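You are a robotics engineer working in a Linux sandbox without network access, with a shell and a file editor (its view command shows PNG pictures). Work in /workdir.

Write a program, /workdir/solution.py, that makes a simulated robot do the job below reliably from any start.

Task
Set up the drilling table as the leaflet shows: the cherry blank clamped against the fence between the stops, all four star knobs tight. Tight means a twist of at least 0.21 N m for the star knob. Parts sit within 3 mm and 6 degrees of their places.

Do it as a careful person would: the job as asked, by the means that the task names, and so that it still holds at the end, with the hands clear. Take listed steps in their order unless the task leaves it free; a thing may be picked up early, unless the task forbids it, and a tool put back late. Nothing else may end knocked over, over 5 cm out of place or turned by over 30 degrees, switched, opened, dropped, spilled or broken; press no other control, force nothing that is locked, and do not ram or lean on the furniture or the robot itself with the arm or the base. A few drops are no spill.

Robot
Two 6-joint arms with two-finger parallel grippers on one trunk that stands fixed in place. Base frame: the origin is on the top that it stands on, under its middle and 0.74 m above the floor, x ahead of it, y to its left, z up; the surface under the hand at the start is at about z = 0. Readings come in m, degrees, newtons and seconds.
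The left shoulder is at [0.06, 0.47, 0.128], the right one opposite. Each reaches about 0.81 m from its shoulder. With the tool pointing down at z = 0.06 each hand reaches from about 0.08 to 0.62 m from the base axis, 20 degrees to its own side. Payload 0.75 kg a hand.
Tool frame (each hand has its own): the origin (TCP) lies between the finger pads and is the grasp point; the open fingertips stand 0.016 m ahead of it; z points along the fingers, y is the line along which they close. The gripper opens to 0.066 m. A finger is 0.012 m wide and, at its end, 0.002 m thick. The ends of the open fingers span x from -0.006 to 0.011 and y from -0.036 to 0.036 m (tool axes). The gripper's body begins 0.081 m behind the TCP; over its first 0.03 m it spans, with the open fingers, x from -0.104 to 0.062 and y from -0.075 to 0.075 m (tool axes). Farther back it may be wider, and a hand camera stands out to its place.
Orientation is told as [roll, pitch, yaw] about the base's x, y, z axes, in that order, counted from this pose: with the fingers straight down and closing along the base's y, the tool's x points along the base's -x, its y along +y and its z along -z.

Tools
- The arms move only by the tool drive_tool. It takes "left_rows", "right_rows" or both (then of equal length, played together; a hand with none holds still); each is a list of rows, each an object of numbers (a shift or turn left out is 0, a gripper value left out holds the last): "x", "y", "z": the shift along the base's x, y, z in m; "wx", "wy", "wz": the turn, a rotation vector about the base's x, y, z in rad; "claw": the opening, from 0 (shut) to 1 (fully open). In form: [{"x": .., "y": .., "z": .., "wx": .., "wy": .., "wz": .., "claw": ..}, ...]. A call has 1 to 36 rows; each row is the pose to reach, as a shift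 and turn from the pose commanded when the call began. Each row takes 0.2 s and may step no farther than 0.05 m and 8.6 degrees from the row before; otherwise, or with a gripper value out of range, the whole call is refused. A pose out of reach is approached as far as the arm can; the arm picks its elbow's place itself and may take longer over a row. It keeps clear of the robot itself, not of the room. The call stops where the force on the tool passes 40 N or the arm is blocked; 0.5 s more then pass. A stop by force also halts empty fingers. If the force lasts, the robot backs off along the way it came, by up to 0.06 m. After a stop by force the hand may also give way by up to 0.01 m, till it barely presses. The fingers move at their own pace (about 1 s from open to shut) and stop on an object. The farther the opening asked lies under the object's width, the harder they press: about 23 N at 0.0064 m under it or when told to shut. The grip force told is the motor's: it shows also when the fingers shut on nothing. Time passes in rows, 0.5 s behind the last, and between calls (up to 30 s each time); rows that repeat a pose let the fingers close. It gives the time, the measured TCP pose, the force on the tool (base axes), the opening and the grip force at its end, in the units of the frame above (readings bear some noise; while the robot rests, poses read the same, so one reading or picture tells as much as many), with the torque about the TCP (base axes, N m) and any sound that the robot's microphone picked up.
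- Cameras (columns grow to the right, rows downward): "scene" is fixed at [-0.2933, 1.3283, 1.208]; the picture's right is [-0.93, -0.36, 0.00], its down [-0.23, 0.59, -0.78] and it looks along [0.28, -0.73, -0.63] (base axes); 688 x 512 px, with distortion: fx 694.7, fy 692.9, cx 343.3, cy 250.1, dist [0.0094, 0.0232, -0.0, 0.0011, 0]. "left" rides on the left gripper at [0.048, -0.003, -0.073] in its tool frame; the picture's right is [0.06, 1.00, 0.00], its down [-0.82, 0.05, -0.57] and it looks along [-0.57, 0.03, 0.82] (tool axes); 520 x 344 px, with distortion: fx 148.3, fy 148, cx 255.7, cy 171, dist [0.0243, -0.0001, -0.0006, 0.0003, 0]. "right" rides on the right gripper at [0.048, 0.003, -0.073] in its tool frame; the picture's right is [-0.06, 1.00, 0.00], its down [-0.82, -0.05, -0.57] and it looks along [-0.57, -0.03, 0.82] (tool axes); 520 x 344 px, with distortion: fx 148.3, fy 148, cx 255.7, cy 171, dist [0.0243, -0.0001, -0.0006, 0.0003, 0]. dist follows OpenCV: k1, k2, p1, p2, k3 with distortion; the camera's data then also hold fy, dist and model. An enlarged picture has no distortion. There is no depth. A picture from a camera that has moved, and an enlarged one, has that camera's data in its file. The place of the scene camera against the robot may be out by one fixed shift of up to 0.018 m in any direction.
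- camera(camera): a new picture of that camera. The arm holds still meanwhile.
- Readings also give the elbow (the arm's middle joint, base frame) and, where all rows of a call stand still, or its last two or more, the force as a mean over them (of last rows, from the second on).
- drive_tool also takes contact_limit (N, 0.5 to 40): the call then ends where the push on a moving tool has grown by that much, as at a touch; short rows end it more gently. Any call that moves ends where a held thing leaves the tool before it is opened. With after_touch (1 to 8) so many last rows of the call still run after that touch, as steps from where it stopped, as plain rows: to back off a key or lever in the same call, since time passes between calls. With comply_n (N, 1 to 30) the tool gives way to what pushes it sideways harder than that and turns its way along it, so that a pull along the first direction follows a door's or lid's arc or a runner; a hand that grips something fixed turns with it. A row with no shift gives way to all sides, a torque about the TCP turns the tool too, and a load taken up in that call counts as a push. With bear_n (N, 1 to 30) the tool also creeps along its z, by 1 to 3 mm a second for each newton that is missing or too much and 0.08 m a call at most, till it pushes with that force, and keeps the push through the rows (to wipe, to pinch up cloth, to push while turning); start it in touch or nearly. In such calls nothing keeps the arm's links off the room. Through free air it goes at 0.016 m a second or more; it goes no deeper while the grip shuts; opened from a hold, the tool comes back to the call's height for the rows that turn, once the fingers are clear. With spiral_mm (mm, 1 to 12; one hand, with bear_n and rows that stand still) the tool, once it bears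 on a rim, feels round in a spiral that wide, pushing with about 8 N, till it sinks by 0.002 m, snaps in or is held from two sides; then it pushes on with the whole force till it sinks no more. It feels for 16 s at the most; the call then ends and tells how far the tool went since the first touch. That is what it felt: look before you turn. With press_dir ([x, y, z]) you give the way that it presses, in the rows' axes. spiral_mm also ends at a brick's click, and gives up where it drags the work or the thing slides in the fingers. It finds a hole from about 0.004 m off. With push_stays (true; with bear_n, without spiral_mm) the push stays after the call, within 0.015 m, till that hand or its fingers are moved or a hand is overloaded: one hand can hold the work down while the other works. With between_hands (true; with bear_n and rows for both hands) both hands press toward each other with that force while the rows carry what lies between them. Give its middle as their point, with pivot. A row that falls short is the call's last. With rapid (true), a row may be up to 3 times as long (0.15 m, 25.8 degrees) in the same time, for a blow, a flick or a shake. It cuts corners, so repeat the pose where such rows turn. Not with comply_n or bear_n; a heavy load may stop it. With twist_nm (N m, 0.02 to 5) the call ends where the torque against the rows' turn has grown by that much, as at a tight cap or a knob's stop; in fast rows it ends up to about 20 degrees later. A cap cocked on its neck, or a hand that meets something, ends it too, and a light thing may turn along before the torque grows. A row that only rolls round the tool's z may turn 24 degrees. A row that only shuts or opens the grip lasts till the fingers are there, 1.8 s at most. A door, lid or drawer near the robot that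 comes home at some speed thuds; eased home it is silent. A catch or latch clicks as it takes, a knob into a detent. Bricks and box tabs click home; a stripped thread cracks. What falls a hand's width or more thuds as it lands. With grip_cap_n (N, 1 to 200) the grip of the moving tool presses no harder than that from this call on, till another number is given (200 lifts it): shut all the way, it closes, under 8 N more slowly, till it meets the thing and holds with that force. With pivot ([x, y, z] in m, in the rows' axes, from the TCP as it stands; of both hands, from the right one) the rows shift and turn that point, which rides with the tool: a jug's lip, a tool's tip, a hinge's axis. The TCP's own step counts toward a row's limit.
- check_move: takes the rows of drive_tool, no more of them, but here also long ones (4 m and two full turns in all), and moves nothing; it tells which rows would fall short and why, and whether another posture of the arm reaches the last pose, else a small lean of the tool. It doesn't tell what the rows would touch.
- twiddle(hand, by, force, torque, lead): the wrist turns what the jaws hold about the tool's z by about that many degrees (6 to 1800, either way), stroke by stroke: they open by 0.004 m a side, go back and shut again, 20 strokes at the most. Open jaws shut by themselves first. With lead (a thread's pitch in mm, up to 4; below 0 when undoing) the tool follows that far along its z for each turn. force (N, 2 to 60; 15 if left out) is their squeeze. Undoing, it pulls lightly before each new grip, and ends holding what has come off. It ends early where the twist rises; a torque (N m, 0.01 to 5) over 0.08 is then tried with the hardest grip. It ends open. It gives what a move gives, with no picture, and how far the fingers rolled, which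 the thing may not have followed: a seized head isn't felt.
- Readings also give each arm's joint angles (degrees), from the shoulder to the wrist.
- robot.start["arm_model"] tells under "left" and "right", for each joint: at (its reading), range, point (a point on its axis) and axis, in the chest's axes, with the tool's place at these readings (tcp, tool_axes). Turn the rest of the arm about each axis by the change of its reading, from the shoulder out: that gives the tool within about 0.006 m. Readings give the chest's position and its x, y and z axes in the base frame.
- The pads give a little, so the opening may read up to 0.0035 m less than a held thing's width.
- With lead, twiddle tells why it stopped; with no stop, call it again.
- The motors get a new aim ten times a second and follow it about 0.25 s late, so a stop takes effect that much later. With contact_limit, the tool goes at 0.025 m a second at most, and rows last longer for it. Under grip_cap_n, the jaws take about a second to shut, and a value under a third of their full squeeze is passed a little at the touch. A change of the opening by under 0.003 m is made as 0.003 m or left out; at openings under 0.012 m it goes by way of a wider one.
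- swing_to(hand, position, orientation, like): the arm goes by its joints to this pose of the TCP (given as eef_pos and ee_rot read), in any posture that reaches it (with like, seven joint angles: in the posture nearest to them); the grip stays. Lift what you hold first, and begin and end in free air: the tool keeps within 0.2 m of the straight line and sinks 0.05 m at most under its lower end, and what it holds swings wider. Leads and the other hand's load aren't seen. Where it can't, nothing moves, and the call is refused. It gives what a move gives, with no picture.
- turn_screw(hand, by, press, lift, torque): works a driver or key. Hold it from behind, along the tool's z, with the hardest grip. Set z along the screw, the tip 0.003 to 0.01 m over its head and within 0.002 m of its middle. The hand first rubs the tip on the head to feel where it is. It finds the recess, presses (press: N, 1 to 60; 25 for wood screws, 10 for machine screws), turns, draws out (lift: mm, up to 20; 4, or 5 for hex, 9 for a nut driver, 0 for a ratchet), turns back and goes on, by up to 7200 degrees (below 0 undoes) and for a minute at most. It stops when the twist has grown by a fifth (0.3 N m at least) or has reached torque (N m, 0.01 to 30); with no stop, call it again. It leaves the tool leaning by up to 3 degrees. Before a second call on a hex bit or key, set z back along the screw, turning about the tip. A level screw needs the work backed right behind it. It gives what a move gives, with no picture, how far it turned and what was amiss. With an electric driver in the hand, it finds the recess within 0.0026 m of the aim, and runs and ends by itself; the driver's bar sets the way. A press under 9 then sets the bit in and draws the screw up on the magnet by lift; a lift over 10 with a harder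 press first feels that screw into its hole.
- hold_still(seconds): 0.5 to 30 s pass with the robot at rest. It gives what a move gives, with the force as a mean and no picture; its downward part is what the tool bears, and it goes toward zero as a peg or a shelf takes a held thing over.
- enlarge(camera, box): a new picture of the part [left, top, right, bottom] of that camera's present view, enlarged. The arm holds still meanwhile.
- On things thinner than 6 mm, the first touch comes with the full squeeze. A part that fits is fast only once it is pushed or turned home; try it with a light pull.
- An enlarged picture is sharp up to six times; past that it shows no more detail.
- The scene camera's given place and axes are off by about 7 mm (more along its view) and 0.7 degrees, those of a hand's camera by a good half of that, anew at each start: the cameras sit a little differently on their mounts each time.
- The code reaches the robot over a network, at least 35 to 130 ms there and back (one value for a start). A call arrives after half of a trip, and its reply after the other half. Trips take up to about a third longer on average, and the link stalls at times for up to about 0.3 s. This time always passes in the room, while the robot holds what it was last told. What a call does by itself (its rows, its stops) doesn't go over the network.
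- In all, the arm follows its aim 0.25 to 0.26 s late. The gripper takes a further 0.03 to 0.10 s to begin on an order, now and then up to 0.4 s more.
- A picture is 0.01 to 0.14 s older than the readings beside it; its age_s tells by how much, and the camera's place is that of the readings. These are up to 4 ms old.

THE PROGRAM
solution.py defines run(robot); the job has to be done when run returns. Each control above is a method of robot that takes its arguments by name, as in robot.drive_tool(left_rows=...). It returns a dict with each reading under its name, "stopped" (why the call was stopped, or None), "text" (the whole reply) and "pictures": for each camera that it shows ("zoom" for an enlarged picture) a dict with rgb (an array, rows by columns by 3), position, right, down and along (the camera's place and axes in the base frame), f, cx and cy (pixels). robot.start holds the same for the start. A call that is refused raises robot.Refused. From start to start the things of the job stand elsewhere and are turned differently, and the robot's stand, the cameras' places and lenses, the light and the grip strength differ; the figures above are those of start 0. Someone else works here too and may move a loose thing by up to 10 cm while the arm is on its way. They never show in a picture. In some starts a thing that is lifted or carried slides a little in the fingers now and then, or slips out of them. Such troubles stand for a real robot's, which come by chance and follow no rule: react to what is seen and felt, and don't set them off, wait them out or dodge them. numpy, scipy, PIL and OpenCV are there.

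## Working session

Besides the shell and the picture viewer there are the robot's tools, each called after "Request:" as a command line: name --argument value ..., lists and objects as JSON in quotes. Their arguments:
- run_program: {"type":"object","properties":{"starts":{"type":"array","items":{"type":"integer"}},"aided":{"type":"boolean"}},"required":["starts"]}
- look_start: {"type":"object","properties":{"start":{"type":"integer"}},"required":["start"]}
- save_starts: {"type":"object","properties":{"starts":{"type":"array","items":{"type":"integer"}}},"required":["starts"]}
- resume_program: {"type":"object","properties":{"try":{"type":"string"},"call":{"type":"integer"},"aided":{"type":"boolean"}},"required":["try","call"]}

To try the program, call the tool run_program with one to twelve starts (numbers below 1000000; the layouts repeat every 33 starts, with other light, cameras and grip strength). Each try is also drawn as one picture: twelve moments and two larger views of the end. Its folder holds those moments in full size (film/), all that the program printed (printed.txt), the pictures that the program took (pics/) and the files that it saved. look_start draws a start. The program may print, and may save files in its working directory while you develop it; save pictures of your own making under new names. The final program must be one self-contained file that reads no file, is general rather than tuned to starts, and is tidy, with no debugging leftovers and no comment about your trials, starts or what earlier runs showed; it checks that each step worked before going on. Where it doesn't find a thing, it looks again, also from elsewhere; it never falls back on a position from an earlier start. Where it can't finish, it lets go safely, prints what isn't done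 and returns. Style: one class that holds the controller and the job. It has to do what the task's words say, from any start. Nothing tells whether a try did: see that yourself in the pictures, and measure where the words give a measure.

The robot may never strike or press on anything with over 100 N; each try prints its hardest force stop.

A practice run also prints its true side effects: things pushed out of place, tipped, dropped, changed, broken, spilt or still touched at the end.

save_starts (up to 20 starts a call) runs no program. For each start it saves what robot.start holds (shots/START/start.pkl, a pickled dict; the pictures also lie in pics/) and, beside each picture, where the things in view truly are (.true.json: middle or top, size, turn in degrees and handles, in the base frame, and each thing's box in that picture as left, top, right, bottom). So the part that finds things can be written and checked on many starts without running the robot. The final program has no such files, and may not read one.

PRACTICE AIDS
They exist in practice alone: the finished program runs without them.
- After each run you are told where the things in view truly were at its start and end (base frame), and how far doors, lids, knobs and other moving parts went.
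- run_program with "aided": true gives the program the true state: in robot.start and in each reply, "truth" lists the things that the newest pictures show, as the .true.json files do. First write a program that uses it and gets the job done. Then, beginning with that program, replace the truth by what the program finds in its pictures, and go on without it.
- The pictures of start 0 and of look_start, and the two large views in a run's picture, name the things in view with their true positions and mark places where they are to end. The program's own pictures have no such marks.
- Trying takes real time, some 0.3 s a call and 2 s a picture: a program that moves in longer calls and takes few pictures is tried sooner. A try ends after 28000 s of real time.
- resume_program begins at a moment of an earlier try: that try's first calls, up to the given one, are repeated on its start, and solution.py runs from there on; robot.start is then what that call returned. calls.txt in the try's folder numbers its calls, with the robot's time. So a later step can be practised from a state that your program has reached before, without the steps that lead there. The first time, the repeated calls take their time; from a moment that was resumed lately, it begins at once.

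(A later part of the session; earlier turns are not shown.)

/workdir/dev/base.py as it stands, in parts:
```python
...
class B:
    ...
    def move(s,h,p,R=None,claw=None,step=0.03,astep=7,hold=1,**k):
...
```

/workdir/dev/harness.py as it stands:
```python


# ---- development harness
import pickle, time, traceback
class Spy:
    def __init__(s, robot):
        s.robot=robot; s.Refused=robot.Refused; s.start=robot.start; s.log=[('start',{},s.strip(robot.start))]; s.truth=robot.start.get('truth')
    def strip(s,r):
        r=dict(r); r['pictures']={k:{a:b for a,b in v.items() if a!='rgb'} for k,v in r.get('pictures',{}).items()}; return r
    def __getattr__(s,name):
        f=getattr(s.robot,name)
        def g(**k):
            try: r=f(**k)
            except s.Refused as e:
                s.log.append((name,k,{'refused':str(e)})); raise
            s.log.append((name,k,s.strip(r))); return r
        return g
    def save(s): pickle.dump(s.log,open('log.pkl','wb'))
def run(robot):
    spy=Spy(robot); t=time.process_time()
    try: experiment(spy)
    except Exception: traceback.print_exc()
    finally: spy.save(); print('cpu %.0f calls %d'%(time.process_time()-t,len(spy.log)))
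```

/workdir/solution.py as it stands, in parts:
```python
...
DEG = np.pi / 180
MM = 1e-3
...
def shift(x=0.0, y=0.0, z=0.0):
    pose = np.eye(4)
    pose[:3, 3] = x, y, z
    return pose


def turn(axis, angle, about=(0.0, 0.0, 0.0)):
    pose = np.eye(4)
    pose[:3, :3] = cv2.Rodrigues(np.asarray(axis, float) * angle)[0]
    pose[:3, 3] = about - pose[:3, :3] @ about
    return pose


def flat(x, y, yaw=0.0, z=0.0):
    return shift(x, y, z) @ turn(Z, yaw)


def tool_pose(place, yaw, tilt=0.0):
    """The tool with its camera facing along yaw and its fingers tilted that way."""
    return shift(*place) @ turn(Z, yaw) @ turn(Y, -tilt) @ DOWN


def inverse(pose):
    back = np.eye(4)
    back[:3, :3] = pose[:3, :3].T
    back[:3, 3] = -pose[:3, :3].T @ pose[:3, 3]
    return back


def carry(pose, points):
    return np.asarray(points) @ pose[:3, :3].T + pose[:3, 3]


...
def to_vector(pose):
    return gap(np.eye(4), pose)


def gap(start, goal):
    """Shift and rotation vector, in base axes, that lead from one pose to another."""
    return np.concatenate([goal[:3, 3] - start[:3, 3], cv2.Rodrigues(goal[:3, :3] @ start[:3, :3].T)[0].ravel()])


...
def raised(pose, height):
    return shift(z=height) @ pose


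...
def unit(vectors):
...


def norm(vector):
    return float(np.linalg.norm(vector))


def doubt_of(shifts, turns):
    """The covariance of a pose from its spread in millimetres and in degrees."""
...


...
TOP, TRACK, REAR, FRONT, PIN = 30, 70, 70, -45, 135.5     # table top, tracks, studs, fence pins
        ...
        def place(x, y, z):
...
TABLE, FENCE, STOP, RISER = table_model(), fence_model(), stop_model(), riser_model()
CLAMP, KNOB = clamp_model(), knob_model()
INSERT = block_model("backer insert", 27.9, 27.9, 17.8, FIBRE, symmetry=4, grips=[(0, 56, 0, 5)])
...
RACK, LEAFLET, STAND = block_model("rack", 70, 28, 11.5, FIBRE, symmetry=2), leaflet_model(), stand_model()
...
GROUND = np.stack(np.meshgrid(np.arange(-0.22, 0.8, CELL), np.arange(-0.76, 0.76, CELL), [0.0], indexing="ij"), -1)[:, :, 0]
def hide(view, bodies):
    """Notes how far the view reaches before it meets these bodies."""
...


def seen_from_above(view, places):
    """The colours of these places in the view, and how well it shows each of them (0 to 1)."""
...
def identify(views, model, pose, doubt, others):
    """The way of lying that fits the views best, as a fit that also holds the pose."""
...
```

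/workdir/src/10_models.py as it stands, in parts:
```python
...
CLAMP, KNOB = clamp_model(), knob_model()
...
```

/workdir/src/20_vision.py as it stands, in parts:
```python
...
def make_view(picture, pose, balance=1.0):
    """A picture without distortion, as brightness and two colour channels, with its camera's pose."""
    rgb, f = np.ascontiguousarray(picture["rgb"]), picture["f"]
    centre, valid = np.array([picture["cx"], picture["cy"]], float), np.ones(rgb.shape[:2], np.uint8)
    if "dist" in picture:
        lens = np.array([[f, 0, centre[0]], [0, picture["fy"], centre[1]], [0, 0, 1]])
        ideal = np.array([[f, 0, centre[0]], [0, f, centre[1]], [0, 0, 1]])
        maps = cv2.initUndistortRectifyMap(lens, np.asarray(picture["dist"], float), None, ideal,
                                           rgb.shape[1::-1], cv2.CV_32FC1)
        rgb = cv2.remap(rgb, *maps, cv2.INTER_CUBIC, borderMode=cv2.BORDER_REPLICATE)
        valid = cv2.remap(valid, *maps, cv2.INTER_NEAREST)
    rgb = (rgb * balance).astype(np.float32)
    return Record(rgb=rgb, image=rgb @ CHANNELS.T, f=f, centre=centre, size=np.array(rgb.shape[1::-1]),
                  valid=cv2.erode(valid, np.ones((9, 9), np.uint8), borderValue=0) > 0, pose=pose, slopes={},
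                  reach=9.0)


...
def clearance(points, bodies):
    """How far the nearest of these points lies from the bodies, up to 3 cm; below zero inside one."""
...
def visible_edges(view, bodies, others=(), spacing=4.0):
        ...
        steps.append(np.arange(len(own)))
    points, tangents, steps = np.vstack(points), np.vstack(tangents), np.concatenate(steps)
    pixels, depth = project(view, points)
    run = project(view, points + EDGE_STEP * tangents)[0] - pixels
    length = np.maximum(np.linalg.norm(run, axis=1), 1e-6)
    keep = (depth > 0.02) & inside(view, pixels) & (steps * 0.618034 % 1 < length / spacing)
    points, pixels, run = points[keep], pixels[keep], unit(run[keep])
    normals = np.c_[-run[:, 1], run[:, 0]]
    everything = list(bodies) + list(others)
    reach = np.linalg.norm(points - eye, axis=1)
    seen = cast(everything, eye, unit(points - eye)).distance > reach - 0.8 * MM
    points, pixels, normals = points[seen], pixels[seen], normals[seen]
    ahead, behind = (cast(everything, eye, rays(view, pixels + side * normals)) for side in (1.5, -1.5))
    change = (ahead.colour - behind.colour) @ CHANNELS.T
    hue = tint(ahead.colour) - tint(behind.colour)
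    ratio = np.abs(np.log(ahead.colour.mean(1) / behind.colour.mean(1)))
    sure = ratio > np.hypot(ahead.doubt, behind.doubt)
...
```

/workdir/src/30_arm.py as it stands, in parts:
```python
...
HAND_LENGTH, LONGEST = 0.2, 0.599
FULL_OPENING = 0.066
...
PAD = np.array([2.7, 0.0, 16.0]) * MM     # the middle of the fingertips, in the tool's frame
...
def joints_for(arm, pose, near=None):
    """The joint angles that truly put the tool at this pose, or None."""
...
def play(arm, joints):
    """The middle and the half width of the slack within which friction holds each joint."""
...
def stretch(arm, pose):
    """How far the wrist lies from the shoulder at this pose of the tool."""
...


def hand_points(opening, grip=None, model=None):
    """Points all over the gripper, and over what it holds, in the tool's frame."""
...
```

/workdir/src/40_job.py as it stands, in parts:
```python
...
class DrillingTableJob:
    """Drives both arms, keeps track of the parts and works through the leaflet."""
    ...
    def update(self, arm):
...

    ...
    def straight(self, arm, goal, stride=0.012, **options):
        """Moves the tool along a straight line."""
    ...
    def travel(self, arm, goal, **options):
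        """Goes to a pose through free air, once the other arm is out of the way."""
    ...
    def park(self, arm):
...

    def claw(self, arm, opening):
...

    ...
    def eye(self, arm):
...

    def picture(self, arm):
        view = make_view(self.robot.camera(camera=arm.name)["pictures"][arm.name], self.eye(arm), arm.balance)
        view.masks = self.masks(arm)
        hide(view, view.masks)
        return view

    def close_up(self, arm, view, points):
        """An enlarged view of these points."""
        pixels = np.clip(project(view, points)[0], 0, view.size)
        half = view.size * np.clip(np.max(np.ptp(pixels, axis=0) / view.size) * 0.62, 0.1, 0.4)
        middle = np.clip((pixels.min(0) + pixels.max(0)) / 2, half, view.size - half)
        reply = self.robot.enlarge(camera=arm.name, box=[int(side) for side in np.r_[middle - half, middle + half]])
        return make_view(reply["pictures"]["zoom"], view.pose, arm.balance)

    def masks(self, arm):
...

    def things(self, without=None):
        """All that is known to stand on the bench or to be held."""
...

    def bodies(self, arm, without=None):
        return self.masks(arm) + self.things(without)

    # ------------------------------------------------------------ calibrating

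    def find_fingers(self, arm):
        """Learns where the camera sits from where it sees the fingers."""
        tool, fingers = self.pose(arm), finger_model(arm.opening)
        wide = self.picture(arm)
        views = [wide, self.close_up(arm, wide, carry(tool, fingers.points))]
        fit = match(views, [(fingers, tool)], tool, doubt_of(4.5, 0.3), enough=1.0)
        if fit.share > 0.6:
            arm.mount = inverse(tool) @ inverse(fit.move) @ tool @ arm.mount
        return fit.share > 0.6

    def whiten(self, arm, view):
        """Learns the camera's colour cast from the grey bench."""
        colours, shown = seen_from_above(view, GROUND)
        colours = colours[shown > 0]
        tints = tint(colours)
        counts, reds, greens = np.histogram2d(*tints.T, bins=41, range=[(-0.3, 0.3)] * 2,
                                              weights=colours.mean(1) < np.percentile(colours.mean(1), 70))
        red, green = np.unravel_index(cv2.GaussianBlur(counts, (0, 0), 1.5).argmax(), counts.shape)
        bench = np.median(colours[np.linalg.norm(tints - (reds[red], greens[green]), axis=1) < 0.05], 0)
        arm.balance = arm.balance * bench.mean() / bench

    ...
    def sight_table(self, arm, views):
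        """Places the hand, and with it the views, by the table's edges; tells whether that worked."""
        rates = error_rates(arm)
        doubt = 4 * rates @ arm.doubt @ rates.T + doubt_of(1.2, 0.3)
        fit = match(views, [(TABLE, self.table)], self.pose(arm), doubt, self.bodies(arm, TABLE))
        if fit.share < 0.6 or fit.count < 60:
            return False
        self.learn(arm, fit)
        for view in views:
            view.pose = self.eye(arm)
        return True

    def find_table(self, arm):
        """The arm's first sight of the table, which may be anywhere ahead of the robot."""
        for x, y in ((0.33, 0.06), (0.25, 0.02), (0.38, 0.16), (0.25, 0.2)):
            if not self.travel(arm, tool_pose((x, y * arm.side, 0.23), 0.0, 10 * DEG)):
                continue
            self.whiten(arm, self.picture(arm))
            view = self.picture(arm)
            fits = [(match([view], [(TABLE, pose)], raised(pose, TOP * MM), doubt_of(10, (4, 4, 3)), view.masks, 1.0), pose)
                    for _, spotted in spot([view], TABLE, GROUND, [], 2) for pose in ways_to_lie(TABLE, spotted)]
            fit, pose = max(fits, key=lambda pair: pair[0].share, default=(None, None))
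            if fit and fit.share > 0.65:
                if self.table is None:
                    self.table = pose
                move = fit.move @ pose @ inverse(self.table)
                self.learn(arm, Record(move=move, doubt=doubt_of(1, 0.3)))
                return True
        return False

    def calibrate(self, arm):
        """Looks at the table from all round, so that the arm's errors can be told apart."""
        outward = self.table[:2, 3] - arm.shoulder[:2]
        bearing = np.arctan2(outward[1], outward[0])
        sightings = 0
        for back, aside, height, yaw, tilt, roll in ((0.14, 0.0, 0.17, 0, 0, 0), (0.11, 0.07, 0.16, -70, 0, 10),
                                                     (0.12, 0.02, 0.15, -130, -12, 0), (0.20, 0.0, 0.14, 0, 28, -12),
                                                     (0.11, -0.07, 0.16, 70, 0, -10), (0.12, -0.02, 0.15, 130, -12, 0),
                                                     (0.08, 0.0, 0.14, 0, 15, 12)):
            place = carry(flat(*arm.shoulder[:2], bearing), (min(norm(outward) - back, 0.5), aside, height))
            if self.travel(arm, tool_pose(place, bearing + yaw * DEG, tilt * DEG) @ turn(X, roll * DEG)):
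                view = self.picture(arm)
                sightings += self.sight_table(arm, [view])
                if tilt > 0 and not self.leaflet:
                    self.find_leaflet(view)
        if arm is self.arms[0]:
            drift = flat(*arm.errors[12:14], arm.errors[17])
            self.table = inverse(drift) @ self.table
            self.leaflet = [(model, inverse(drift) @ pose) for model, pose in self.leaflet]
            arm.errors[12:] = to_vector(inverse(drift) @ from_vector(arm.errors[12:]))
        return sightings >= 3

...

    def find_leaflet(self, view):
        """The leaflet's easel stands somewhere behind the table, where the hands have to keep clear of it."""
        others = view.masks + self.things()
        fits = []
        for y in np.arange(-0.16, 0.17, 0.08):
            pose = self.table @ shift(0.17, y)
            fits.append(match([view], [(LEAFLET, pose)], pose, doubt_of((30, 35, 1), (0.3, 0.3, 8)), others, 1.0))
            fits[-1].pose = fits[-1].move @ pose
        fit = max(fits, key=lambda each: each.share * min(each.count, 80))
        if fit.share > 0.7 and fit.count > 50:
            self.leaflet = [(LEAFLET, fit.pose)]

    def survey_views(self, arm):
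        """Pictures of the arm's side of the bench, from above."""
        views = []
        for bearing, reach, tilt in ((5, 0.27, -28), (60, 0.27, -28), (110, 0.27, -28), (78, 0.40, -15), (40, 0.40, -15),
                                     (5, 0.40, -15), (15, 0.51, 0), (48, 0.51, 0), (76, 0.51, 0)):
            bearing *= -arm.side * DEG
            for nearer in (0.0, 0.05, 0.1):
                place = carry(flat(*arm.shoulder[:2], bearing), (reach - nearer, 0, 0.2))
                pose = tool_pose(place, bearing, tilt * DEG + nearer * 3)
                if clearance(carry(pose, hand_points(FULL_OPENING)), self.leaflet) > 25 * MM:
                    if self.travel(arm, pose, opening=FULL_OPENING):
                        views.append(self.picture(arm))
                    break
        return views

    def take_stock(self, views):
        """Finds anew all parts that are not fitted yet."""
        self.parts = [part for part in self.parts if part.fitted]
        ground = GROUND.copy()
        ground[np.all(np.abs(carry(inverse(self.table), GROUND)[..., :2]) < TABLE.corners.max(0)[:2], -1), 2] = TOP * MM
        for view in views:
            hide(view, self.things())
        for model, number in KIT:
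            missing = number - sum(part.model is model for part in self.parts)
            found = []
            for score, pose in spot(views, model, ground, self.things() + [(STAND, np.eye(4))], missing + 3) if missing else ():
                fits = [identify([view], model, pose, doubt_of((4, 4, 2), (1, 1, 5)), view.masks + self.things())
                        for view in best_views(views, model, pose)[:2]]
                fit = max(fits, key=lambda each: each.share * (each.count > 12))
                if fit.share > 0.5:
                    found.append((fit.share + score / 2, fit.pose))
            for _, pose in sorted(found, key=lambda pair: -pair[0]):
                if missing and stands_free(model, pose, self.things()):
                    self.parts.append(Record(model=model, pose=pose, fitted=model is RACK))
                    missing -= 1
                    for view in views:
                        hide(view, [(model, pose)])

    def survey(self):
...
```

```bash
cd /workdir && python3 - <<'E'
p='src/40_job.py'; s=open(p).read()
a=s.index('    def find_leaflet'); b=s.index('    def survey_views')
s=s[:a]+'''    def find_leaflet(self, views):
        """The leaflet's easel stands somewhere behind the table, where the hands have to keep clear of it."""
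        views = sorted(views, key=lambda view: -view.pose[0, 2])[:4]
        others = self.things() + [mask for view in views for mask in view.masks[:1]]
        fits = []
        for y in np.arange(-0.16, 0.17, 0.08):
            pose = self.table @ shift(0.17, y)
            fits.append(match(views, [(LEAFLET, pose)], pose, doubt_of((30, 35, 1), (0.3, 0.3, 8)), others, 1.0))
            fits[-1].pose = fits[-1].move @ pose
        fit = max(fits, key=lambda each: each.share * min(each.count, 150))
        if fit.share > 0.6:
            self.leaflet = [(LEAFLET, fit.pose)]

'''+s[b:]
s=s.replace('''                sightings += self.sight_table(arm, [view])
                if tilt > 0 and not self.leaflet:
                    self.find_leaflet(view)
''','''                if self.sight_table(arm, [view]):
                    views.append(view)
        if views and not self.leaflet:
            self.find_leaflet(views)
''').replace("        sightings = 0\n","        views = []\n").replace("return sightings >= 3","return len(views) >= 3")
s=s.replace("missing + 3) if missing","missing + 4) if missing").replace("if fit.share > 0.5:\n                    found","if fit.share > 0.6:\n                    found")
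open(p,'w').write(s)

# each view carries its own masks
p='src/20_vision.py'; s=open(p).read()
s=s.replace("everything = list(bodies) + list(others)","everything = list(bodies) + list(others) + view.masks")
s=s.replace("reach=9.0)","reach=9.0, masks=[])")
open(p,'w').write(s)
p='src/40_job.py'; s=open(p).read()
s=s.replace("        others = self.things() + [mask for view in views for mask in view.masks[:1]]\n","")
s=s.replace("(0.3, 0.3, 8)), others, 1.0)","(0.3, 0.3, 8)), self.things(), 1.0)")
s=s.replace("view.masks + self.things())","self.things())").replace("doubt_of(10, (4, 4, 3)), view.masks, 1.0)","doubt_of(10, (4, 4, 3)), enough=1.0)")
s=s.replace("self.bodies(arm, TABLE)","self.things(TABLE)")
s=s.replace('''    def bodies(self, arm, without=None):
        return self.masks(arm) + self.things(without)

''','')
s=s.replace('''        view.masks = self.masks(arm)
        hide(view, view.masks)
''','''        view.masks = self.masks(arm)
''')
s=s.replace('''        return make_view(reply["pictures"]["zoom"], view.pose, arm.balance)
''','''        close = make_view(reply["pictures"]["zoom"], view.pose, arm.balance)
        close.masks = view.masks
        return close
''')
s=s.replace('''        wide = self.picture(arm)
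        views = [wide, self.close_up(arm, wide, carry(tool''','''        wide = self.picture(arm)
        wide.masks = []
        views = [wide, self.close_up(arm, wide, carry(tool''')
s=s.replace('''        colours, shown = seen_from_above(view, GROUND)
''','''        hide(view, view.masks)
        colours, shown = seen_from_above(view, GROUND)
''')
s=s.replace('''            view = self.picture(arm)
            fits = [(match([view], [(TABLE''','''            view = self.picture(arm)
            hide(view, view.masks)
            fits = [(match([view], [(TABLE''')
s=s.replace('''            hide(view, self.things())
        for model, number''','''            hide(view, view.masks + self.things())
        for model, number''')
s=s.replace('''        for view in views:
            view.pose = self.eye(arm)
''','''        for view in views:
            view.pose, view.masks = self.eye(arm), self.masks(arm)
''')
open(p,'w').write(s)

p='src/30_arm.py'; s=open(p).read()
s+='''

def grips(model):
    """The ways to hold a part: the tool's pose in the part's frame, and the width between the fingers."""
    for yaw, width, x, tip in model.grips:
        depth = (model.top - tip) / 2 * MM
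        for tilt in np.arange(-48, 49, 6) * DEG:
            tool = tool_pose((x * MM, 0, tip * MM + depth), yaw * DEG, tilt) @ shift(*(depth * Z - PAD))
            yield Record(tool=tool, width=width * MM, opening=min((width + 14) * MM, FULL_OPENING))


def alike(model, pose):
    """The poses in which a part looks just the same."""
    return [pose @ turn(Z, 2 * np.pi * step / model.symmetry) for step in range(model.symmetry)]


def withdrawn(pose, distance):
    """The tool moved up by this much, along the faces that it grips."""
    return shift(*unit(Z - pose[2, 1] * pose[:3, 1]) * distance) @ pose


def effort(arm, pose, rise, points, others):
    """How awkward it is to have the tool at this pose, and so much above it; infinite where it cannot be."""
    slant, far = np.arccos(np.clip(-pose[2, 2], -1, 1)), max(stretch(arm, pose), stretch(arm, withdrawn(pose, rise)))
    if slant > 55 * DEG or far > LONGEST - 6 * MM:
        return np.inf
    points = carry(pose, points)
    room = min(clearance(points, others), points[:, 2].min() + 2 * MM)
    joints = joints_for(arm, pose) if room > -3 * MM else None
    if joints is None:
        return np.inf
    spare = np.min([joints - arm.limits[:, 0], arm.limits[:, 1] - joints])
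    if spare < 4 * DEG:
        return np.inf
    return (slant / (10 * DEG) + abs(joints[5]) / (120 * DEG) + max(1 - spare / (20 * DEG), 0)
            + (max(far - 0.55, 0) / 0.025) ** 2 + (max(6 * MM - room, 0) / (2.5 * MM)) ** 2)
'''
open(p,'w').write(s)
E
cat > src/50_pick.py <<'E'

    # ------------------------------------------------------------ choosing grips

    def options(self, model, poses, rise, without=None):
        """For each arm and grip, the least effort with which it holds the part at one of these poses."""
        others, found = self.things(without) + [(STAND, np.eye(4))], {}
        for number, grip in enumerate(grips(model)):
            points = hand_points(grip.opening)
            for arm in self.arms:
                cost, pose = min(((effort(arm, pose @ grip.tool, rise, points, others), pose) for pose in poses),
                                 key=lambda pair: pair[0])
                if cost < np.inf:
                    found[arm.name, number] = Record(cost=cost, arm=arm, grip=grip, tool=pose @ grip.tool)
        return found

    def resting_places(self, model):
        """Free places within the reach of both arms, where a part can wait for a new grip."""
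        places = [self.table @ flat(x * MM, y * MM, yaw * DEG, z * MM) @ shift(*-model.middle * (1, 1, 0))
                  for x, y, z in ((-65, 0, TOP), (-165, 0, 0), (-165, 90, 0), (-165, -90, 0))
                  for yaw in range(0, 360 // model.symmetry, 30)]
        others = self.things() + [(STAND, np.eye(4))]
        return [pose for pose in places if clearance(carry(raised(pose, 20 * MM), model.points), others) > 12 * MM
                and clearance(carry(raised(pose, 5 * MM), model.points), others) > 4 * MM]

    def plan(self, seat, parts):
        """The easiest way to get one of these parts to the seat, if need be by way of a resting place."""
        model = seat.model
        ends = self.options(model, seat.poses, seat.entry + 6 * MM)
        starts = [(part, self.options(model, alike(model, part.pose), 45 * MM, part)) for part in parts]

        def best(ends, extra, via):
            return [Record(cost=start.cost + ends[key].cost + extra, part=part, take=start, via=via)
                    for part, options in starts for key, start in options.items() if key in ends]

        plans = best(ends, 0.0, None)
        if min((plan.cost for plan in plans), default=np.inf) > 14:
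            for pose in self.resting_places(model):
                rests = self.options(model, alike(model, pose), 45 * MM)
                onward = min((rests[key].cost + ends[key].cost for key in rests if key in ends), default=np.inf)
                plans += best(rests, onward + 5, pose)
        return min((plan for plan in plans if plan.cost < np.inf), key=lambda plan: plan.cost, default=None)

    # ------------------------------------------------------------ picking up

    def views_of(self, arm, model, pose):
        """A wide and a close view of a part; where the table is near, it places the hand first."""
        wide = self.picture(arm)
        views = [wide, self.close_up(arm, wide, carry(pose, model.corners))]
        if np.all(np.abs(carry(inverse(self.table), pose[:3, 3])[:2]) < TABLE.corners.max(0)[:2]):
            self.sight_table(arm, views)
        return views

    def examine(self, arm, part):
        """Measures a loose part from close by; tells whether it is there."""
        fit = identify(self.views_of(arm, part.model, part.pose), part.model, part.pose,
                       doubt_of((4, 4, 2), (1.5, 1.5, 4)), self.things(part))
        if fit.share > 0.55:
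            part.pose = fit.pose
        return fit.share > 0.55

    def check_grip(self, arm, views=None):
        """Measures how the part lies in the fingers; tells whether it is still there."""
        part, tool = arm.held, self.pose(arm)
        if abs(arm.opening - arm.width) > 7 * MM:
            return False
        views = views or self.views_of(arm, part.model, tool @ arm.grip)
        tool = self.pose(arm)
        fit = match(views, [(part.model, tool @ arm.grip)], tool @ shift(*PAD) @ shift(z=-6 * MM),
                    doubt_of((3, 1, 3), (1.5, 6, 2)), self.things(part), 0.65)
        if fit.share > 0.45:
            arm.grip = inverse(tool) @ fit.move @ tool @ arm.grip
        return fit.share > 0.45

    def pick(self, plan):
        """Goes to the part, looks at it again and lifts it; tells whether the hand holds it."""
        part, arm, grip = plan.part, plan.take.arm, plan.take.grip
        lift = 22 * MM + part.model.top * MM - carry(grip.tool, PAD)[2]
        before = part.pose
        if not self.travel(arm, withdrawn(plan.take.tool, lift), opening=grip.opening):
            return False
        if not self.examine(arm, part):
            self.survey()
            return False
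        tool = min((pose @ grip.tool for pose in alike(part.model, part.pose)),
                   key=lambda pose: norm(gap(pose, plan.take.tool)[3:]))
        change = gap(plan.take.tool, tool)
        if norm(change[:3]) > 12 * MM or norm(change[3:]) > 12 * DEG:
            return False
        self.straight(arm, withdrawn(tool, lift - 12 * MM))
        self.straight(arm, tool)
        if norm(gap(self.pose(arm), tool)[:3]) > 2.5 * MM:
            self.straight(arm, tool)
        if norm(gap(self.pose(arm), tool)[:3]) < 6 * MM:
            self.claw(arm, 0.0)
            arm.held, arm.width, arm.grip = part, grip.width, inverse(grip.tool)
            if abs(arm.opening - grip.width) < 7 * MM:
                self.straight(arm, withdrawn(tool, 35 * MM))
                if self.check_grip(arm):
                    return True
                self.straight(arm, tool)
            arm.held = None
            self.claw(arm, grip.opening)
        self.straight(arm, withdrawn(tool, lift))
        return False

    # ------------------------------------------------------------ putting down

    def held_pose(self, arm):
        return self.pose(arm) @ arm.grip

    def bring(self, arm, pose, **options):
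        """Moves the held part to this pose."""
        return self.straight(arm, pose @ inverse(arm.grip), **options)

    def approach(self, arm, seat):
        """Carries the held part to just above the seat, by sight; gives the pose that it is to sink to."""
        points, others = hand_points(arm.width + 10 * MM), self.things(arm.held)
        goal = min(seat.poses, key=lambda pose: effort(arm, pose @ inverse(arm.grip), seat.entry + 6 * MM, points, others))
        if not self.travel(arm, raised(goal, seat.entry + 8 * MM) @ inverse(arm.grip)):
            return None
        for _ in range(2):
            if not self.check_grip(arm):
                return None
            self.bring(arm, raised(goal, seat.entry + 5 * MM))
        return goal

    def sink(self, arm, goal):
        """Lowers the held part to the goal, feeling around wherever it is held up; tells whether it got there."""
        nudges = 0
        while nudges < 16:
            height = gap(goal, self.held_pose(arm))[2]
            angle, size = 2.4 * nudges, 0.45 * np.sqrt(nudges)
            aim = goal @ flat(*(size * MM * np.array([np.cos(angle), np.sin(angle)])), size * np.cos(1.7 * angle) * DEG)
            self.bring(arm, raised(aim, max(height - 7 * MM, -3 * MM)), touching=True)
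            left = gap(goal, self.held_pose(arm))[2]
            if left < 1.5 * MM and height < 4 * MM:
                return True
            nudges = 0 if height - left > 3 * MM else nudges + 1
        return False

    def let_go(self, arm):
        """Eases the hand's push, opens the fingers and draws them off the part."""
        part, tool = arm.held, self.pose(arm)
        part.pose, arm.held = tool @ arm.grip, None
        self.straight(arm, tool)
        self.claw(arm, arm.width + 10 * MM)
        self.straight(arm, withdrawn(tool, 22 * MM + part.pose[2, 3] + part.model.top * MM - carry(tool, PAD)[2]))
E
cat > dev/trace.py <<'E'
OUT=open('trace.txt','w')
def T(*a): print(*a,file=OUT,flush=True)
def v6(g): return ' '.join('%.1f'%x for x in np.asarray(g)/np.r_[[MM]*3,[DEG]*3])
def instrument(job,spy):
    g=globals(); m0=g['match']; depth=[0]
    def match(views,bodies,frame,doubt,others=(),*a,**k):
        f=m0(views,bodies,frame,doubt,others,*a,**k)
        if not getattr(job,'quiet',0): T(' '*depth[0]+'m',len(spy.log)-1,getattr(bodies[0][0],'name','fingers'),'%.2f'%f.share,f.count,v6(to_vector(inverse(frame)@f.move@frame)))
        return f
    g['match']=match
    def wrap_(name,quiet=False,post=None):
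        f=getattr(job,name)
        def w(*a,**k):
            n=len(spy.log); job.quiet=getattr(job,'quiet',0)+quiet; depth[0]+=1
            try: r=f(*a,**k)
            finally: job.quiet-=quiet; depth[0]-=1
            if not job.quiet: T(' '*depth[0]+name,'%d-%d'%(n,len(spy.log)-1),post(r,*a,**k) if post else r if isinstance(r,(bool,np.bool_,type(None))) else '..')
            return r
        setattr(job,name,w)
    def mv(r,arm,goal,*a,**k):
        R=job.readings
        return '%s %s z%.1f err %s F %s %s'%(r,arm.name[0],goal[2,3]/MM,v6(gap(goal,job.pose(arm))),np.round(R[arm.name+'_force']).astype(int).tolist(),R['stopped'] or '')+''.join(' SOUND %s'%R[k] for k in R if 'sound' in k or 'heard' in k)
    def pl(r,seat,*a):
        if r is None: return 'none'
        t=r.take.tool
        return '%s cost %.1f %s at %s slant %.0f via %s'%(seat.model.name,r.cost,r.take.arm.name,(t[:3,3]/MM).round().tolist(),np.degrees(np.arccos(-t[2,2]*0.999999)),None if r.via is None else (r.via[:3,3]/MM).round().tolist())
    for n in ('find_fingers','find_table','calibrate','park'): wrap_(n,True)
    wrap_('survey',True,lambda r:[p.model.name.split()[-1] for p in job.parts if not p.fitted])
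    wrap_('examine',True,lambda r,arm,p:'%s %s'%(r,v6(to_vector(p.pose))))
    wrap_('straight',post=mv); wrap_('travel',post=mv); wrap_('plan',post=pl)
    wrap_('claw',post=lambda r,arm,o:'%.1f -> %.1f %s N'%(o/MM,arm.opening/MM,job.readings[arm.name+'_finger_force']))
    for n in ('pick','approach','sink','let_go','check_grip','install','screw','push_blank','verify','spin'):
        if hasattr(job,n): wrap_(n)
E
cat > mk.sh <<'E'
#!/bin/sh
cd /workdir; if [ -n "$1" ]; then cat src/*.py dev/harness.py dev/trace.py dev/$1.py > solution.py; else cat src/*.py > solution.py; fi; python3 -m py_compile solution.py
E
cat > dev/x3.py <<'E'
def experiment(robot):
    job=DrillingTableJob(robot); instrument(job,robot); views=[]
    for arm in job.arms:
        ok=job.find_fingers(arm),job.find_table(arm),job.calibrate(arm)
    job.survey()
    def seat(model,x,y,z,entry): return Record(model=model,poses=alike(model,job.table@shift(x*MM,y*MM,z*MM)),entry=entry*MM)
    def put(s):
        for _ in range(5):
            plan=job.plan(s,[p for p in job.parts if p.model is s.model and not p.fitted])
            if not plan or not job.pick(plan): continue
            arm=plan.take.arm
            t=s if plan.via is None else Record(model=s.model,poses=alike(s.model,plan.via),entry=0)
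            goal=job.approach(arm,t)
            if goal is None: return
            job.sink(arm,goal); job.check_grip(arm); T('HELD',v6(gap(goal,job.held_pose(arm))))
            job.let_go(arm); job.examine(arm,plan.part); T('LEFT',v6(gap(goal,plan.part.pose)))
            if plan.via is None: plan.part.fitted=True; return
    put(seat(INSERT,20,0,12,18)); put(seat(FENCE,70,0,30,58.2))
    put(seat(RISER,-45,-70,25,53.4)); put(seat(CLAMP,-45,-70,49,29.4))
    job.park(job.busy)
E
./mk.sh x3
```

```text
(no output)
```

Request:
run_program --starts '[0]' --aided true

```text
start 0: the program ran to its end; ended at 302 s after 212 calls; force stops 1, the hardest at 48 N; side effects: none; picture: runs/014_start0/film.png
truly, at the start (base frame, m): drilling table middle [0.395, 0.06, 0.044], turned -90.0 degrees; backer insert middle [0.453, 0.463, 0.009], turned -73.0 degrees; maple fence middle [0.224, 0.021, 0.029], turned -87.0 degrees; cherry rail blank middle [0.338, 0.324, 0.01], turned -5.0 degrees; stop block middle [0.535, 0.332, 0.029], turned 1.0 degrees; walnut riser middle [0.413, -0.427, 0.015], turned -55.0 degrees; hold-down arm middle [0.067, -0.151, 0.008], turned 15.0 degrees; stop block middle [0.276, 0.416, 0.029], turned 102.0 degrees; walnut riser middle [0.121, -0.045, 0.015], turned 125.0 degrees; hold-down arm middle [0.134, -0.254, 0.008], turned -128.0 degrees; star knob middle [0.22, -0.263, 0.011], turned -108.0 degrees; star knob middle [0.202, -0.335, 0.011], turned -85.0 degrees; star knob middle [0.288, -0.281, 0.011], turned -71.0 degrees; star knob middle [0.346, -0.376, 0.011], turned -5.0 degrees; drilling table leaflet middle [0.67, -0.041, 0.133], turned -87.0 degrees
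truly, at the end (base frame, m): drilling table middle [0.395, 0.06, 0.044], turned -90.0 degrees; backer insert middle [0.457, 0.462, 0.009], turned -63.0 degrees; maple fence middle [0.465, 0.061, 0.059], turned -90.0 degrees; cherry rail blank middle [0.338, 0.324, 0.01], turned -5.0 degrees; stop block middle [0.535, 0.332, 0.029], turned 1.0 degrees; walnut riser middle [0.351, -0.01, 0.04], turned -90.0 degrees; hold-down arm middle [0.377, -0.01, 0.057], turned -90.0 degrees; stop block middle [0.276, 0.416, 0.029], turned 102.0 degrees; walnut riser middle [0.121, -0.045, 0.015], turned 125.0 degrees; hold-down arm middle [0.134, -0.254, 0.008], turned -128.0 degrees; star knob middle [0.22, -0.263, 0.011], turned -108.0 degrees; star knob middle [0.202, -0.335, 0.011], turned -85.0 degrees; star knob middle [0.288, -0.281, 0.011], turned -71.0 degrees; star knob middle [0.346, -0.376, 0.011], turned -5.0 degrees
cpu 32 calls 213
```

```bash
cd /workdir && cat runs/014_start0/trace.txt
```

```text
find_fingers 1-2 True
find_table 3-6 True
calibrate 7-20 True
find_fingers 21-22 True
find_table 23-26 True
calibrate 27-40 True
survey 41-77 ['fence', 'blank', 'block', 'block', 'arm', 'arm', 'insert', 'riser', 'riser', 'knob', 'knob', 'knob', 'knob']
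plan 78-77 backer insert cost 0.8 left at [446.0, 476.0, 20.0] slant 0 via None
 travel 78-78 True l z54.5 err 1.3 2.3 5.0 0.3 -0.1 0.3 F [2, 0, 4] 
 examine 79-80 True 443.6 475.9 -0.4 -0.2 -0.0 17.9
 straight 81-81 True l z43.4 err 0.5 -1.6 -0.7 -0.2 -0.2 0.1 F [2, 0, 6] 
 straight 82-82 True l z20.6 err -1.0 0.2 0.5 0.2 -0.2 -0.5 F [3, 0, 6] 
 claw 83-83 0.0 -> 55.0 23.0 N
 straight 84-84 True l z55.6 err -1.0 0.1 -1.5 0.0 0.4 0.6 F [-1, -1, -9] 
  m 86 backer insert 0.73 342 -1.9 0.3 1.3 0.0 -0.6 -0.3
 check_grip 85-86 True
pick 78-86 True
 travel 87-87 False l z60.3 err 28.4 404.2 14.3 -0.1 -0.5 16.9 F [2, 0, 1] stopped in row 2 (left hand): the held thing left the tool; the commanded pose is now the measured one
approach 87-87 None
plan 88-87 maple fence cost 4.1 left at [228.0, 28.0, 38.0] slant 12 via None
 travel 88-88 True l z82.8 err -1.2 -2.1 -2.2 0.3 0.0 -0.1 F [2, -2, 5] 
 examine 89-90 True 228.6 28.5 0.5 -0.1 -0.4 4.1
 straight 91-91 True l z71.7 err 0.8 1.1 0.3 0.2 -0.1 0.3 F [1, -4, 5] 
 straight 92-92 True l z38.9 err 1.1 0.4 -0.4 -0.1 0.2 0.1 F [2, -3, 5] 
 claw 93-93 0.0 -> 39.6 22.9 N
 straight 94-94 True l z73.9 err -0.1 3.1 -7.8 1.0 0.1 0.0 F [1, 0, -12] 
  m 96 maple fence 0.87 252 -1.0 0.2 -1.4 0.1 -0.6 0.1
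 check_grip 95-96 True
pick 88-96 True
 travel 97-97 True l z133.1 err 0.4 -0.6 11.1 -1.0 -0.4 -0.1 F [16, -14, 2] 
  m 99 drilling table 0.94 372 -0.7 0.6 -1.0 0.0 -0.2 0.1
  m 99 maple fence 0.76 273 -0.1 -0.1 -0.1 0.1 0.1 -0.0
 check_grip 98-99 True
 straight 100-100 True l z130.0 err -0.1 -1.1 -6.5 0.4 0.4 -0.1 F [4, -2, 3] 
  m 102 drilling table 0.96 380 -0.3 -0.2 0.2 -0.0 -0.0 0.0
  m 102 maple fence 0.73 273 0.0 0.0 -0.0 0.0 -0.0 0.0
 check_grip 101-102 True
 straight 103-103 True l z130.0 err 0.1 -0.2 -7.0 0.6 0.6 0.2 F [21, -19, -1] 
approach 97-103 ..
 straight 104-104 True l z116.0 err -0.6 -0.4 1.7 -0.2 -0.0 0.1 F [23, -20, 0] 
 straight 105-105 True l z110.8 err -0.5 1.0 -1.8 0.1 0.0 -0.1 F [10, -8, 2] 
 straight 106-106 True l z102.0 err -0.0 0.7 3.7 -0.1 -0.1 -0.1 F [5, -5, 3] 
 straight 107-107 True l z98.6 err -0.5 0.9 0.6 -0.0 -0.0 0.1 F [8, -7, 2] 
 straight 108-108 True l z92.3 err -0.2 0.6 2.1 -0.0 -0.0 0.3 F [7, -6, 1] 
 straight 109-109 True l z87.4 err -0.3 0.7 3.2 -0.1 -0.1 0.2 F [6, -5, 2] 
 straight 110-110 True l z83.5 err 0.0 0.6 4.4 -0.2 -0.2 0.2 F [5, -5, 1] 
 straight 111-111 True l z80.9 err -0.0 -0.1 6.9 -0.4 -0.4 0.3 F [-12, 10, -2] 
 straight 112-112 True l z80.8 err -0.7 -0.1 2.9 -0.1 -0.2 0.1 F [6, -5, 1] 
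 straight 113-113 True l z76.7 err -0.4 0.6 3.2 -0.3 -0.3 0.0 F [5, -5, 2] 
 straight 114-114 True l z72.9 err 0.1 -0.2 6.8 -0.4 -0.5 -0.0 F [-5, 4, -2] 
 straight 115-115 True l z72.6 err -0.3 -0.0 6.9 -0.5 -0.5 0.2 F [-8, 7, -3] 
 straight 116-116 True l z72.5 err -0.8 0.3 4.0 -0.3 -0.2 0.2 F [7, -5, 1] 
 straight 117-117 True l z69.5 err 0.1 0.4 7.3 -0.4 -0.6 0.0 F [-11, 9, -4] 
 straight 118-118 True l z69.7 err -0.2 0.4 5.8 -0.4 -0.5 0.3 F [-17, 14, -6] 
 straight 119-119 True l z68.6 err 0.3 -1.1 6.0 -0.6 -0.5 0.2 F [5, -5, 2] 
 straight 120-120 True l z67.6 err 0.1 0.2 5.9 -0.4 -0.5 -0.3 F [-12, 11, -3] 
 straight 121-121 True l z66.5 err -0.8 0.6 5.9 -0.2 -0.0 0.5 F [-20, 15, -7] 
 straight 122-122 True l z65.4 err 0.6 0.6 1.3 -0.3 -0.3 -0.1 F [11, -8, 4] 
 straight 123-123 True l z63.8 err -0.9 0.9 3.9 0.0 -0.3 0.3 F [-16, 14, -7] 
sink 104-123 True
 m 125 drilling table 0.85 424 0.2 -0.3 0.3 0.0 -0.0 -0.1
 m 125 maple fence 0.74 267 -0.3 0.0 -0.0 0.4 0.1 0.0
check_grip 124-125 True
HELD -0.6 0.6 1.3 0.1 0.0 0.1
 straight 126-126 True l z68.0 err 0.1 -0.0 -0.8 -0.0 -0.0 0.1 F [20, -17, 0] 
 claw 127-127 50.0 -> 49.7 0.1 N
 straight 128-128 True l z114.5 err 1.2 0.1 8.7 -0.6 -0.7 0.7 F [-2, 1, -8] 
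let_go 126-128 None
examine 129-130 True 466.9 74.9 30.2 0.1 0.1 -178.2
LEFT -0.4 0.5 0.2 0.0 -0.1 0.3
plan 131-130 walnut riser cost 2.3 right at [430.0, -414.0, 27.0] slant 1 via None
  park 131-131 None
 travel 131-132 True r z68.2 err 1.2 3.4 2.0 -0.5 0.5 0.6 F [2, 0, 5] 
 examine 133-134 True 428.1 -414.8 0.7 -0.1 -0.0 36.3
 straight 135-135 True r z56.7 err 0.8 -2.1 -1.2 0.2 0.2 -0.2 F [4, 1, 5] 
 straight 136-136 True r z27.7 err -0.5 0.6 -0.7 -0.2 -0.2 0.1 F [2, -1, 4] 
 claw 137-137 0.0 -> 37.6 23.0 N
 straight 138-138 True r z62.7 err 0.7 -1.0 2.5 0.3 -0.2 -0.1 F [-2, 2, -8] 
  m 140 walnut riser 0.60 500 -0.6 0.4 -2.3 0.6 -0.3 -0.1
 check_grip 139-140 True
pick 131-140 True
 travel 141-141 True r z111.1 err -1.0 1.4 4.4 0.6 0.2 0.1 F [13, 19, 4] 
  m 143 drilling table 0.94 312 -0.0 -0.0 -0.1 0.0 -0.1 0.0
  m 143 walnut riser 0.68 500 -0.0 -0.0 -0.0 0.0 0.0 0.0
 check_grip 142-143 True
 straight 144-144 True r z108.0 err 2.0 0.2 -5.3 -0.4 -0.3 -0.1 F [2, 4, 6] 
  m 146 drilling table 0.94 334 0.1 -0.0 0.1 -0.0 -0.0 -0.0
  m 146 walnut riser 0.65 500 -0.0 0.0 -0.0 -0.0 0.0 -0.0
 check_grip 145-146 True
 straight 147-147 True r z108.0 err -1.5 -1.7 -3.4 -1.0 0.8 0.4 F [-2, -2, -7] 
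approach 141-147 ..
 straight 148-148 True r z97.7 err 2.1 1.8 6.0 1.0 -0.8 -0.3 F [13, 22, 2] 
 straight 149-149 True r z96.7 err 0.7 0.8 2.1 0.6 -0.3 -0.6 F [0, -1, 2] 
 straight 150-150 True r z91.8 err 0.7 0.8 0.7 0.6 -0.4 -0.3 F [3, 6, 7] 
 straight 151-151 True r z85.5 err 0.7 0.8 2.7 0.6 -0.4 -0.3 F [2, 4, 6] 
 straight 152-152 True r z81.2 err 0.6 0.7 2.7 0.7 -0.5 -0.3 F [3, 4, 6] 
 straight 153-153 True r z76.9 err 0.8 0.8 4.6 0.7 -0.5 -0.3 F [3, 4, 5] 
 straight 154-154 True r z74.5 err 1.1 0.5 6.5 0.7 -0.5 -0.3 F [1, 2, 7] 
 straight 155-155 True r z74.0 err 0.3 1.0 2.0 0.7 -0.5 -0.2 F [4, 6, 4] 
 straight 156-156 True r z69.0 err 0.8 1.1 2.4 0.3 -0.2 -0.4 F [-13, -21, -3] 
 straight 157-157 True r z64.4 err 0.4 0.7 -2.6 0.5 -0.2 -0.3 F [6, 8, 4] 
 straight 158-158 True r z54.8 err 0.7 0.7 0.7 0.8 -0.5 -0.3 F [3, 5, 5] 
 straight 159-159 True r z48.5 err 0.6 0.6 5.0 0.6 -0.4 -0.3 F [-13, -19, 0] 
 straight 160-160 True r z46.6 err 1.1 0.4 6.7 0.6 -0.4 0.2 F [0, -4, 12] 
 straight 161-161 True r z46.6 err 0.6 1.1 6.6 1.0 -0.8 0.0 F [7, 8, 16] 
 straight 162-162 True r z46.6 err 0.3 0.0 6.6 0.7 -0.6 -0.6 F [-14, -22, 2] 
 straight 163-163 True r z46.6 err 1.6 0.6 6.4 0.6 -0.5 0.1 F [8, 6, 12] 
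 straight 164-164 True r z46.6 err 0.1 1.0 6.4 0.7 -0.4 -0.4 F [-5, -5, 7] 
 straight 165-165 True r z46.6 err 0.7 -0.6 3.4 0.3 -0.3 -0.7 F [-12, -20, 0] 
sink 148-165 True
 m 167 drilling table 0.79 436 0.3 0.2 -0.1 -0.1 -0.0 -0.1
 m 167 walnut riser 0.62 475 0.0 -0.0 -0.2 -0.2 0.7 -0.1
check_grip 166-167 True
HELD 0.6 0.4 0.4 0.3 0.4 0.3
 straight 168-168 True r z49.9 err 0.3 0.0 -0.3 0.0 -0.1 -0.2 F [4, 4, -1] 
 claw 169-169 48.0 -> 47.6 0.0 N
 straight 170-170 True r z93.4 err 0.2 0.2 7.2 1.0 -0.7 -0.3 F [-4, -4, -7] 
let_go 168-170 None
examine 171-172 True 355.3 1.7 25.1 0.1 -0.1 1.6
LEFT 1.0 0.4 0.1 0.1 -0.1 0.1
plan 173-172 hold-down arm cost 5.4 right at [72.0, -141.0, 18.0] slant 6 via None
 travel 173-173 True r z51.8 err -0.1 1.6 -2.3 -0.1 -0.1 0.1 F [1, 3, 4] 
 examine 174-175 True 81.5 -171.2 -2.2 1.5 -1.0 106.6
 straight 176-176 True r z40.9 err 0.5 -0.3 -0.5 -0.0 -0.1 0.0 F [0, 2, 5] 
 straight 177-177 True r z18.9 err -0.1 0.1 -0.1 -0.0 -0.1 -0.2 F [0, 2, 6] 
 claw 178-178 0.0 -> 21.6 22.9 N
 straight 179-179 False r z53.9 err 0.9 -0.1 1.2 -0.3 -0.1 -0.2 F [1, 1, 1] stopped in row 3 (right hand): the held thing left the tool; the commanded pose is now the measured one
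 check_grip 180-179 False
 straight 180-180 False r z18.9 err -0.9 6.8 15.2 2.0 0.0 0.2 F [1, 1, 4] stopped in row 4 (right hand): the force on the tool passed its limit at 48 N (the readings are from after the stop); the commanded pose is now the measured one
 claw 181-181 36.0 -> 36.0 0.1 N
 straight 182-182 True r z52.9 err 0.3 -1.0 -3.6 -0.2 -0.1 -0.2 F [-1, -1, -8] 
pick 173-182 False
plan 183-182 hold-down arm cost 4.6 right at [72.0, -139.0, 19.0] slant 8 via None
 travel 183-183 True r z52.9 err -1.0 -0.3 1.7 -0.4 0.3 -0.1 F [1, 3, 5] 
 examine 184-185 True 81.0 -161.6 -1.8 0.8 -0.7 106.0
 straight 186-186 True r z41.0 err -0.4 -0.0 0.3 0.2 0.0 0.2 F [0, -10, 1] 
 straight 187-187 True r z19.0 err -0.0 -0.4 -0.2 0.1 -0.1 0.4 F [-1, 3, 4] 
 claw 188-188 0.0 -> 21.6 23.2 N
 straight 189-189 True r z54.0 err 1.0 2.0 0.7 -0.2 -0.3 -0.3 F [-1, -1, -8] 
  m 191 hold-down arm 0.71 320 -0.1 0.3 -1.6 0.0 0.2 0.1
 check_grip 190-191 True
pick 183-191 True
 travel 192-192 True r z105.0 err -1.0 -3.2 -2.2 -0.2 0.3 0.1 F [-14, -19, -6] 
  m 194 drilling table 0.87 460 0.5 -0.6 -0.4 -0.1 0.1 0.1
  m 194 hold-down arm 0.78 320 0.0 -0.0 0.0 0.1 0.2 0.0
 check_grip 193-194 True
 straight 195-195 True r z102.0 err 1.6 1.4 -0.0 0.3 -0.5 0.1 F [-12, -18, -4] 
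  m 197 drilling table 0.88 459 -0.3 0.4 0.3 -0.0 -0.1 -0.0
  m 197 hold-down arm 0.76 320 -0.0 0.0 -0.0 -0.0 -0.1 -0.0
 check_grip 196-197 True
 straight 198-198 True r z102.0 err -2.1 1.1 0.5 0.2 0.4 -0.1 F [-10, -16, -4] 
approach 192-198 ..
 straight 199-199 True r z95.7 err 0.8 -0.8 -1.6 -0.1 -0.2 0.0 F [10, 17, 3] 
 straight 200-200 True r z86.9 err 0.2 -1.2 -1.4 -0.1 -0.2 -0.5 F [6, 8, 3] 
 straight 201-201 True r z78.4 err 0.3 -1.0 0.9 0.0 -0.2 -0.3 F [4, 4, 5] 
 straight 202-202 True r z72.3 err 0.3 -0.8 0.6 0.0 -0.2 -0.2 F [4, 4, 5] 
 straight 203-203 True r z65.7 err 0.2 -0.5 0.6 0.0 -0.2 -0.1 F [3, 5, 4] 
 straight 204-204 True r z64.6 err 0.5 -0.1 1.6 0.0 -0.2 -0.1 F [-14, -19, -1] 
sink 199-204 True
 m 206 drilling table 0.78 310 -0.3 0.3 0.2 0.1 0.2 -0.1
 m 206 hold-down arm 0.68 309 0.0 -0.0 -0.3 0.1 0.2 -0.0
check_grip 205-206 True
HELD 0.3 -0.3 -1.1 -0.0 -0.1 -0.2
 straight 207-207 True r z66.3 err 0.2 0.1 -0.1 0.0 -0.3 0.0 F [10, 15, 3] 
 claw 208-208 32.0 -> 31.5 0.1 N
 straight 209-209 True r z102.1 err -0.1 -1.0 3.5 0.1 -0.3 -0.1 F [-2, -3, -8] 
let_go 207-209 None
examine 210-211 True 354.8 1.5 48.8 -0.1 3.7 1.4
LEFT 0.6 0.2 -0.2 -0.1 3.7 -0.2
park 212-212 None
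```

```bash
cd /workdir && python3 - <<'E'
p='src/50_pick.py'; s=open(p).read()
s=s.replace('''                self.straight(arm, tool)
            arm.held = None
''','''                if abs(arm.opening - grip.width) < 7 * MM:
                    self.straight(arm, tool)
            arm.held = None
''').replace("        before = part.pose\n","")
open(p,'w').write(s)
E
cat > dev/x4.py <<'E'
def experiment(robot):
    job=DrillingTableJob(robot); instrument(job,robot); views=[]
    for arm in job.arms:
        ok=job.find_fingers(arm),job.find_table(arm),job.calibrate(arm)
    job.survey()
    def seat(model,x,y,z,entry): return Record(model=model,poses=alike(model,job.table@shift(x*MM,y*MM,z*MM)),entry=entry*MM)
    def put(s,fn=None):
        for _ in range(6):
            plan=job.plan(s,[p for p in job.parts if p.model is s.model and not p.fitted])
            if not plan or not job.pick(plan): continue
            arm=plan.take.arm
            t=s if plan.via is None else Record(model=s.model,poses=alike(s.model,plan.via),entry=0)
            goal=job.approach(arm,t)
            if goal is None: arm.held=None; job.claw(arm,0.066); job.survey(); continue
            if fn and plan.via is None: fn(arm,goal)
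            else: job.sink(arm,goal); job.check_grip(arm); T('HELD',v6(gap(goal,job.held_pose(arm))))
            job.let_go(arm); job.examine(arm,plan.part); T('LEFT',v6(gap(goal,plan.part.pose)))
            if plan.via is None: plan.part.fitted=True; return
    def knob(arm,goal):
        for i in range(4):
            h=gap(goal,job.held_pose(arm))[2]
            job.bring(arm,raised(goal,h-0.007),touching=True); T('knob at',v6(gap(goal,job.held_pose(arm))))
        job.check_grip(arm); T('knob at',v6(gap(goal,job.held_pose(arm))))
        job.straight(arm,raised(job.pose(arm),-0.002),touching=True)
        for by in (360,1800,1800,1800):
            r=robot.twiddle(hand=arm.name,by=by,lead=1.25,torque=0.3); job.readings=r; job.update(arm); arm.slack=play(arm,arm.joints)[0]
            T('TWIDDLE',r['time_s'],{k:v for k,v in r.items() if not k.startswith(('left','right','chest','text','truth','pictures'))}); T('hand at',v6(gap(goal,job.held_pose(arm))),arm.opening)
            v=job.views_of(arm,KNOB,raised(goal,0.006)); f=identify(v,KNOB,raised(goal,0.006),doubt_of((1,1,6),(2,2,6)),job.things(arm.held)); T('seen',f.share,v6(gap(goal,f.pose)))
            T('truth',[t for t in robot.log[-2][2].get('truth',[]) if 'knob' in t['name'] and t['centre'][2]>0.03])
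    put(seat(FENCE,70,0,30,58.2))
    s=seat(KNOB,70,-70,75,13.2); s.poses=[s.poses[0]@turn(Z,a*DEG) for a in range(0,360,15)]; put(s,knob)
    put(seat(RISER,-45,-70,25,53.4)); put(seat(CLAMP,-45,-70,49,29.4))
    s=seat(KNOB,-45,-70,65,13.4); s.poses=[s.poses[0]@turn(Z,a*DEG) for a in range(0,360,15)]; put(s,knob)
    job.park(job.busy)
E
./mk.sh x4
```

```text
(no output)
```

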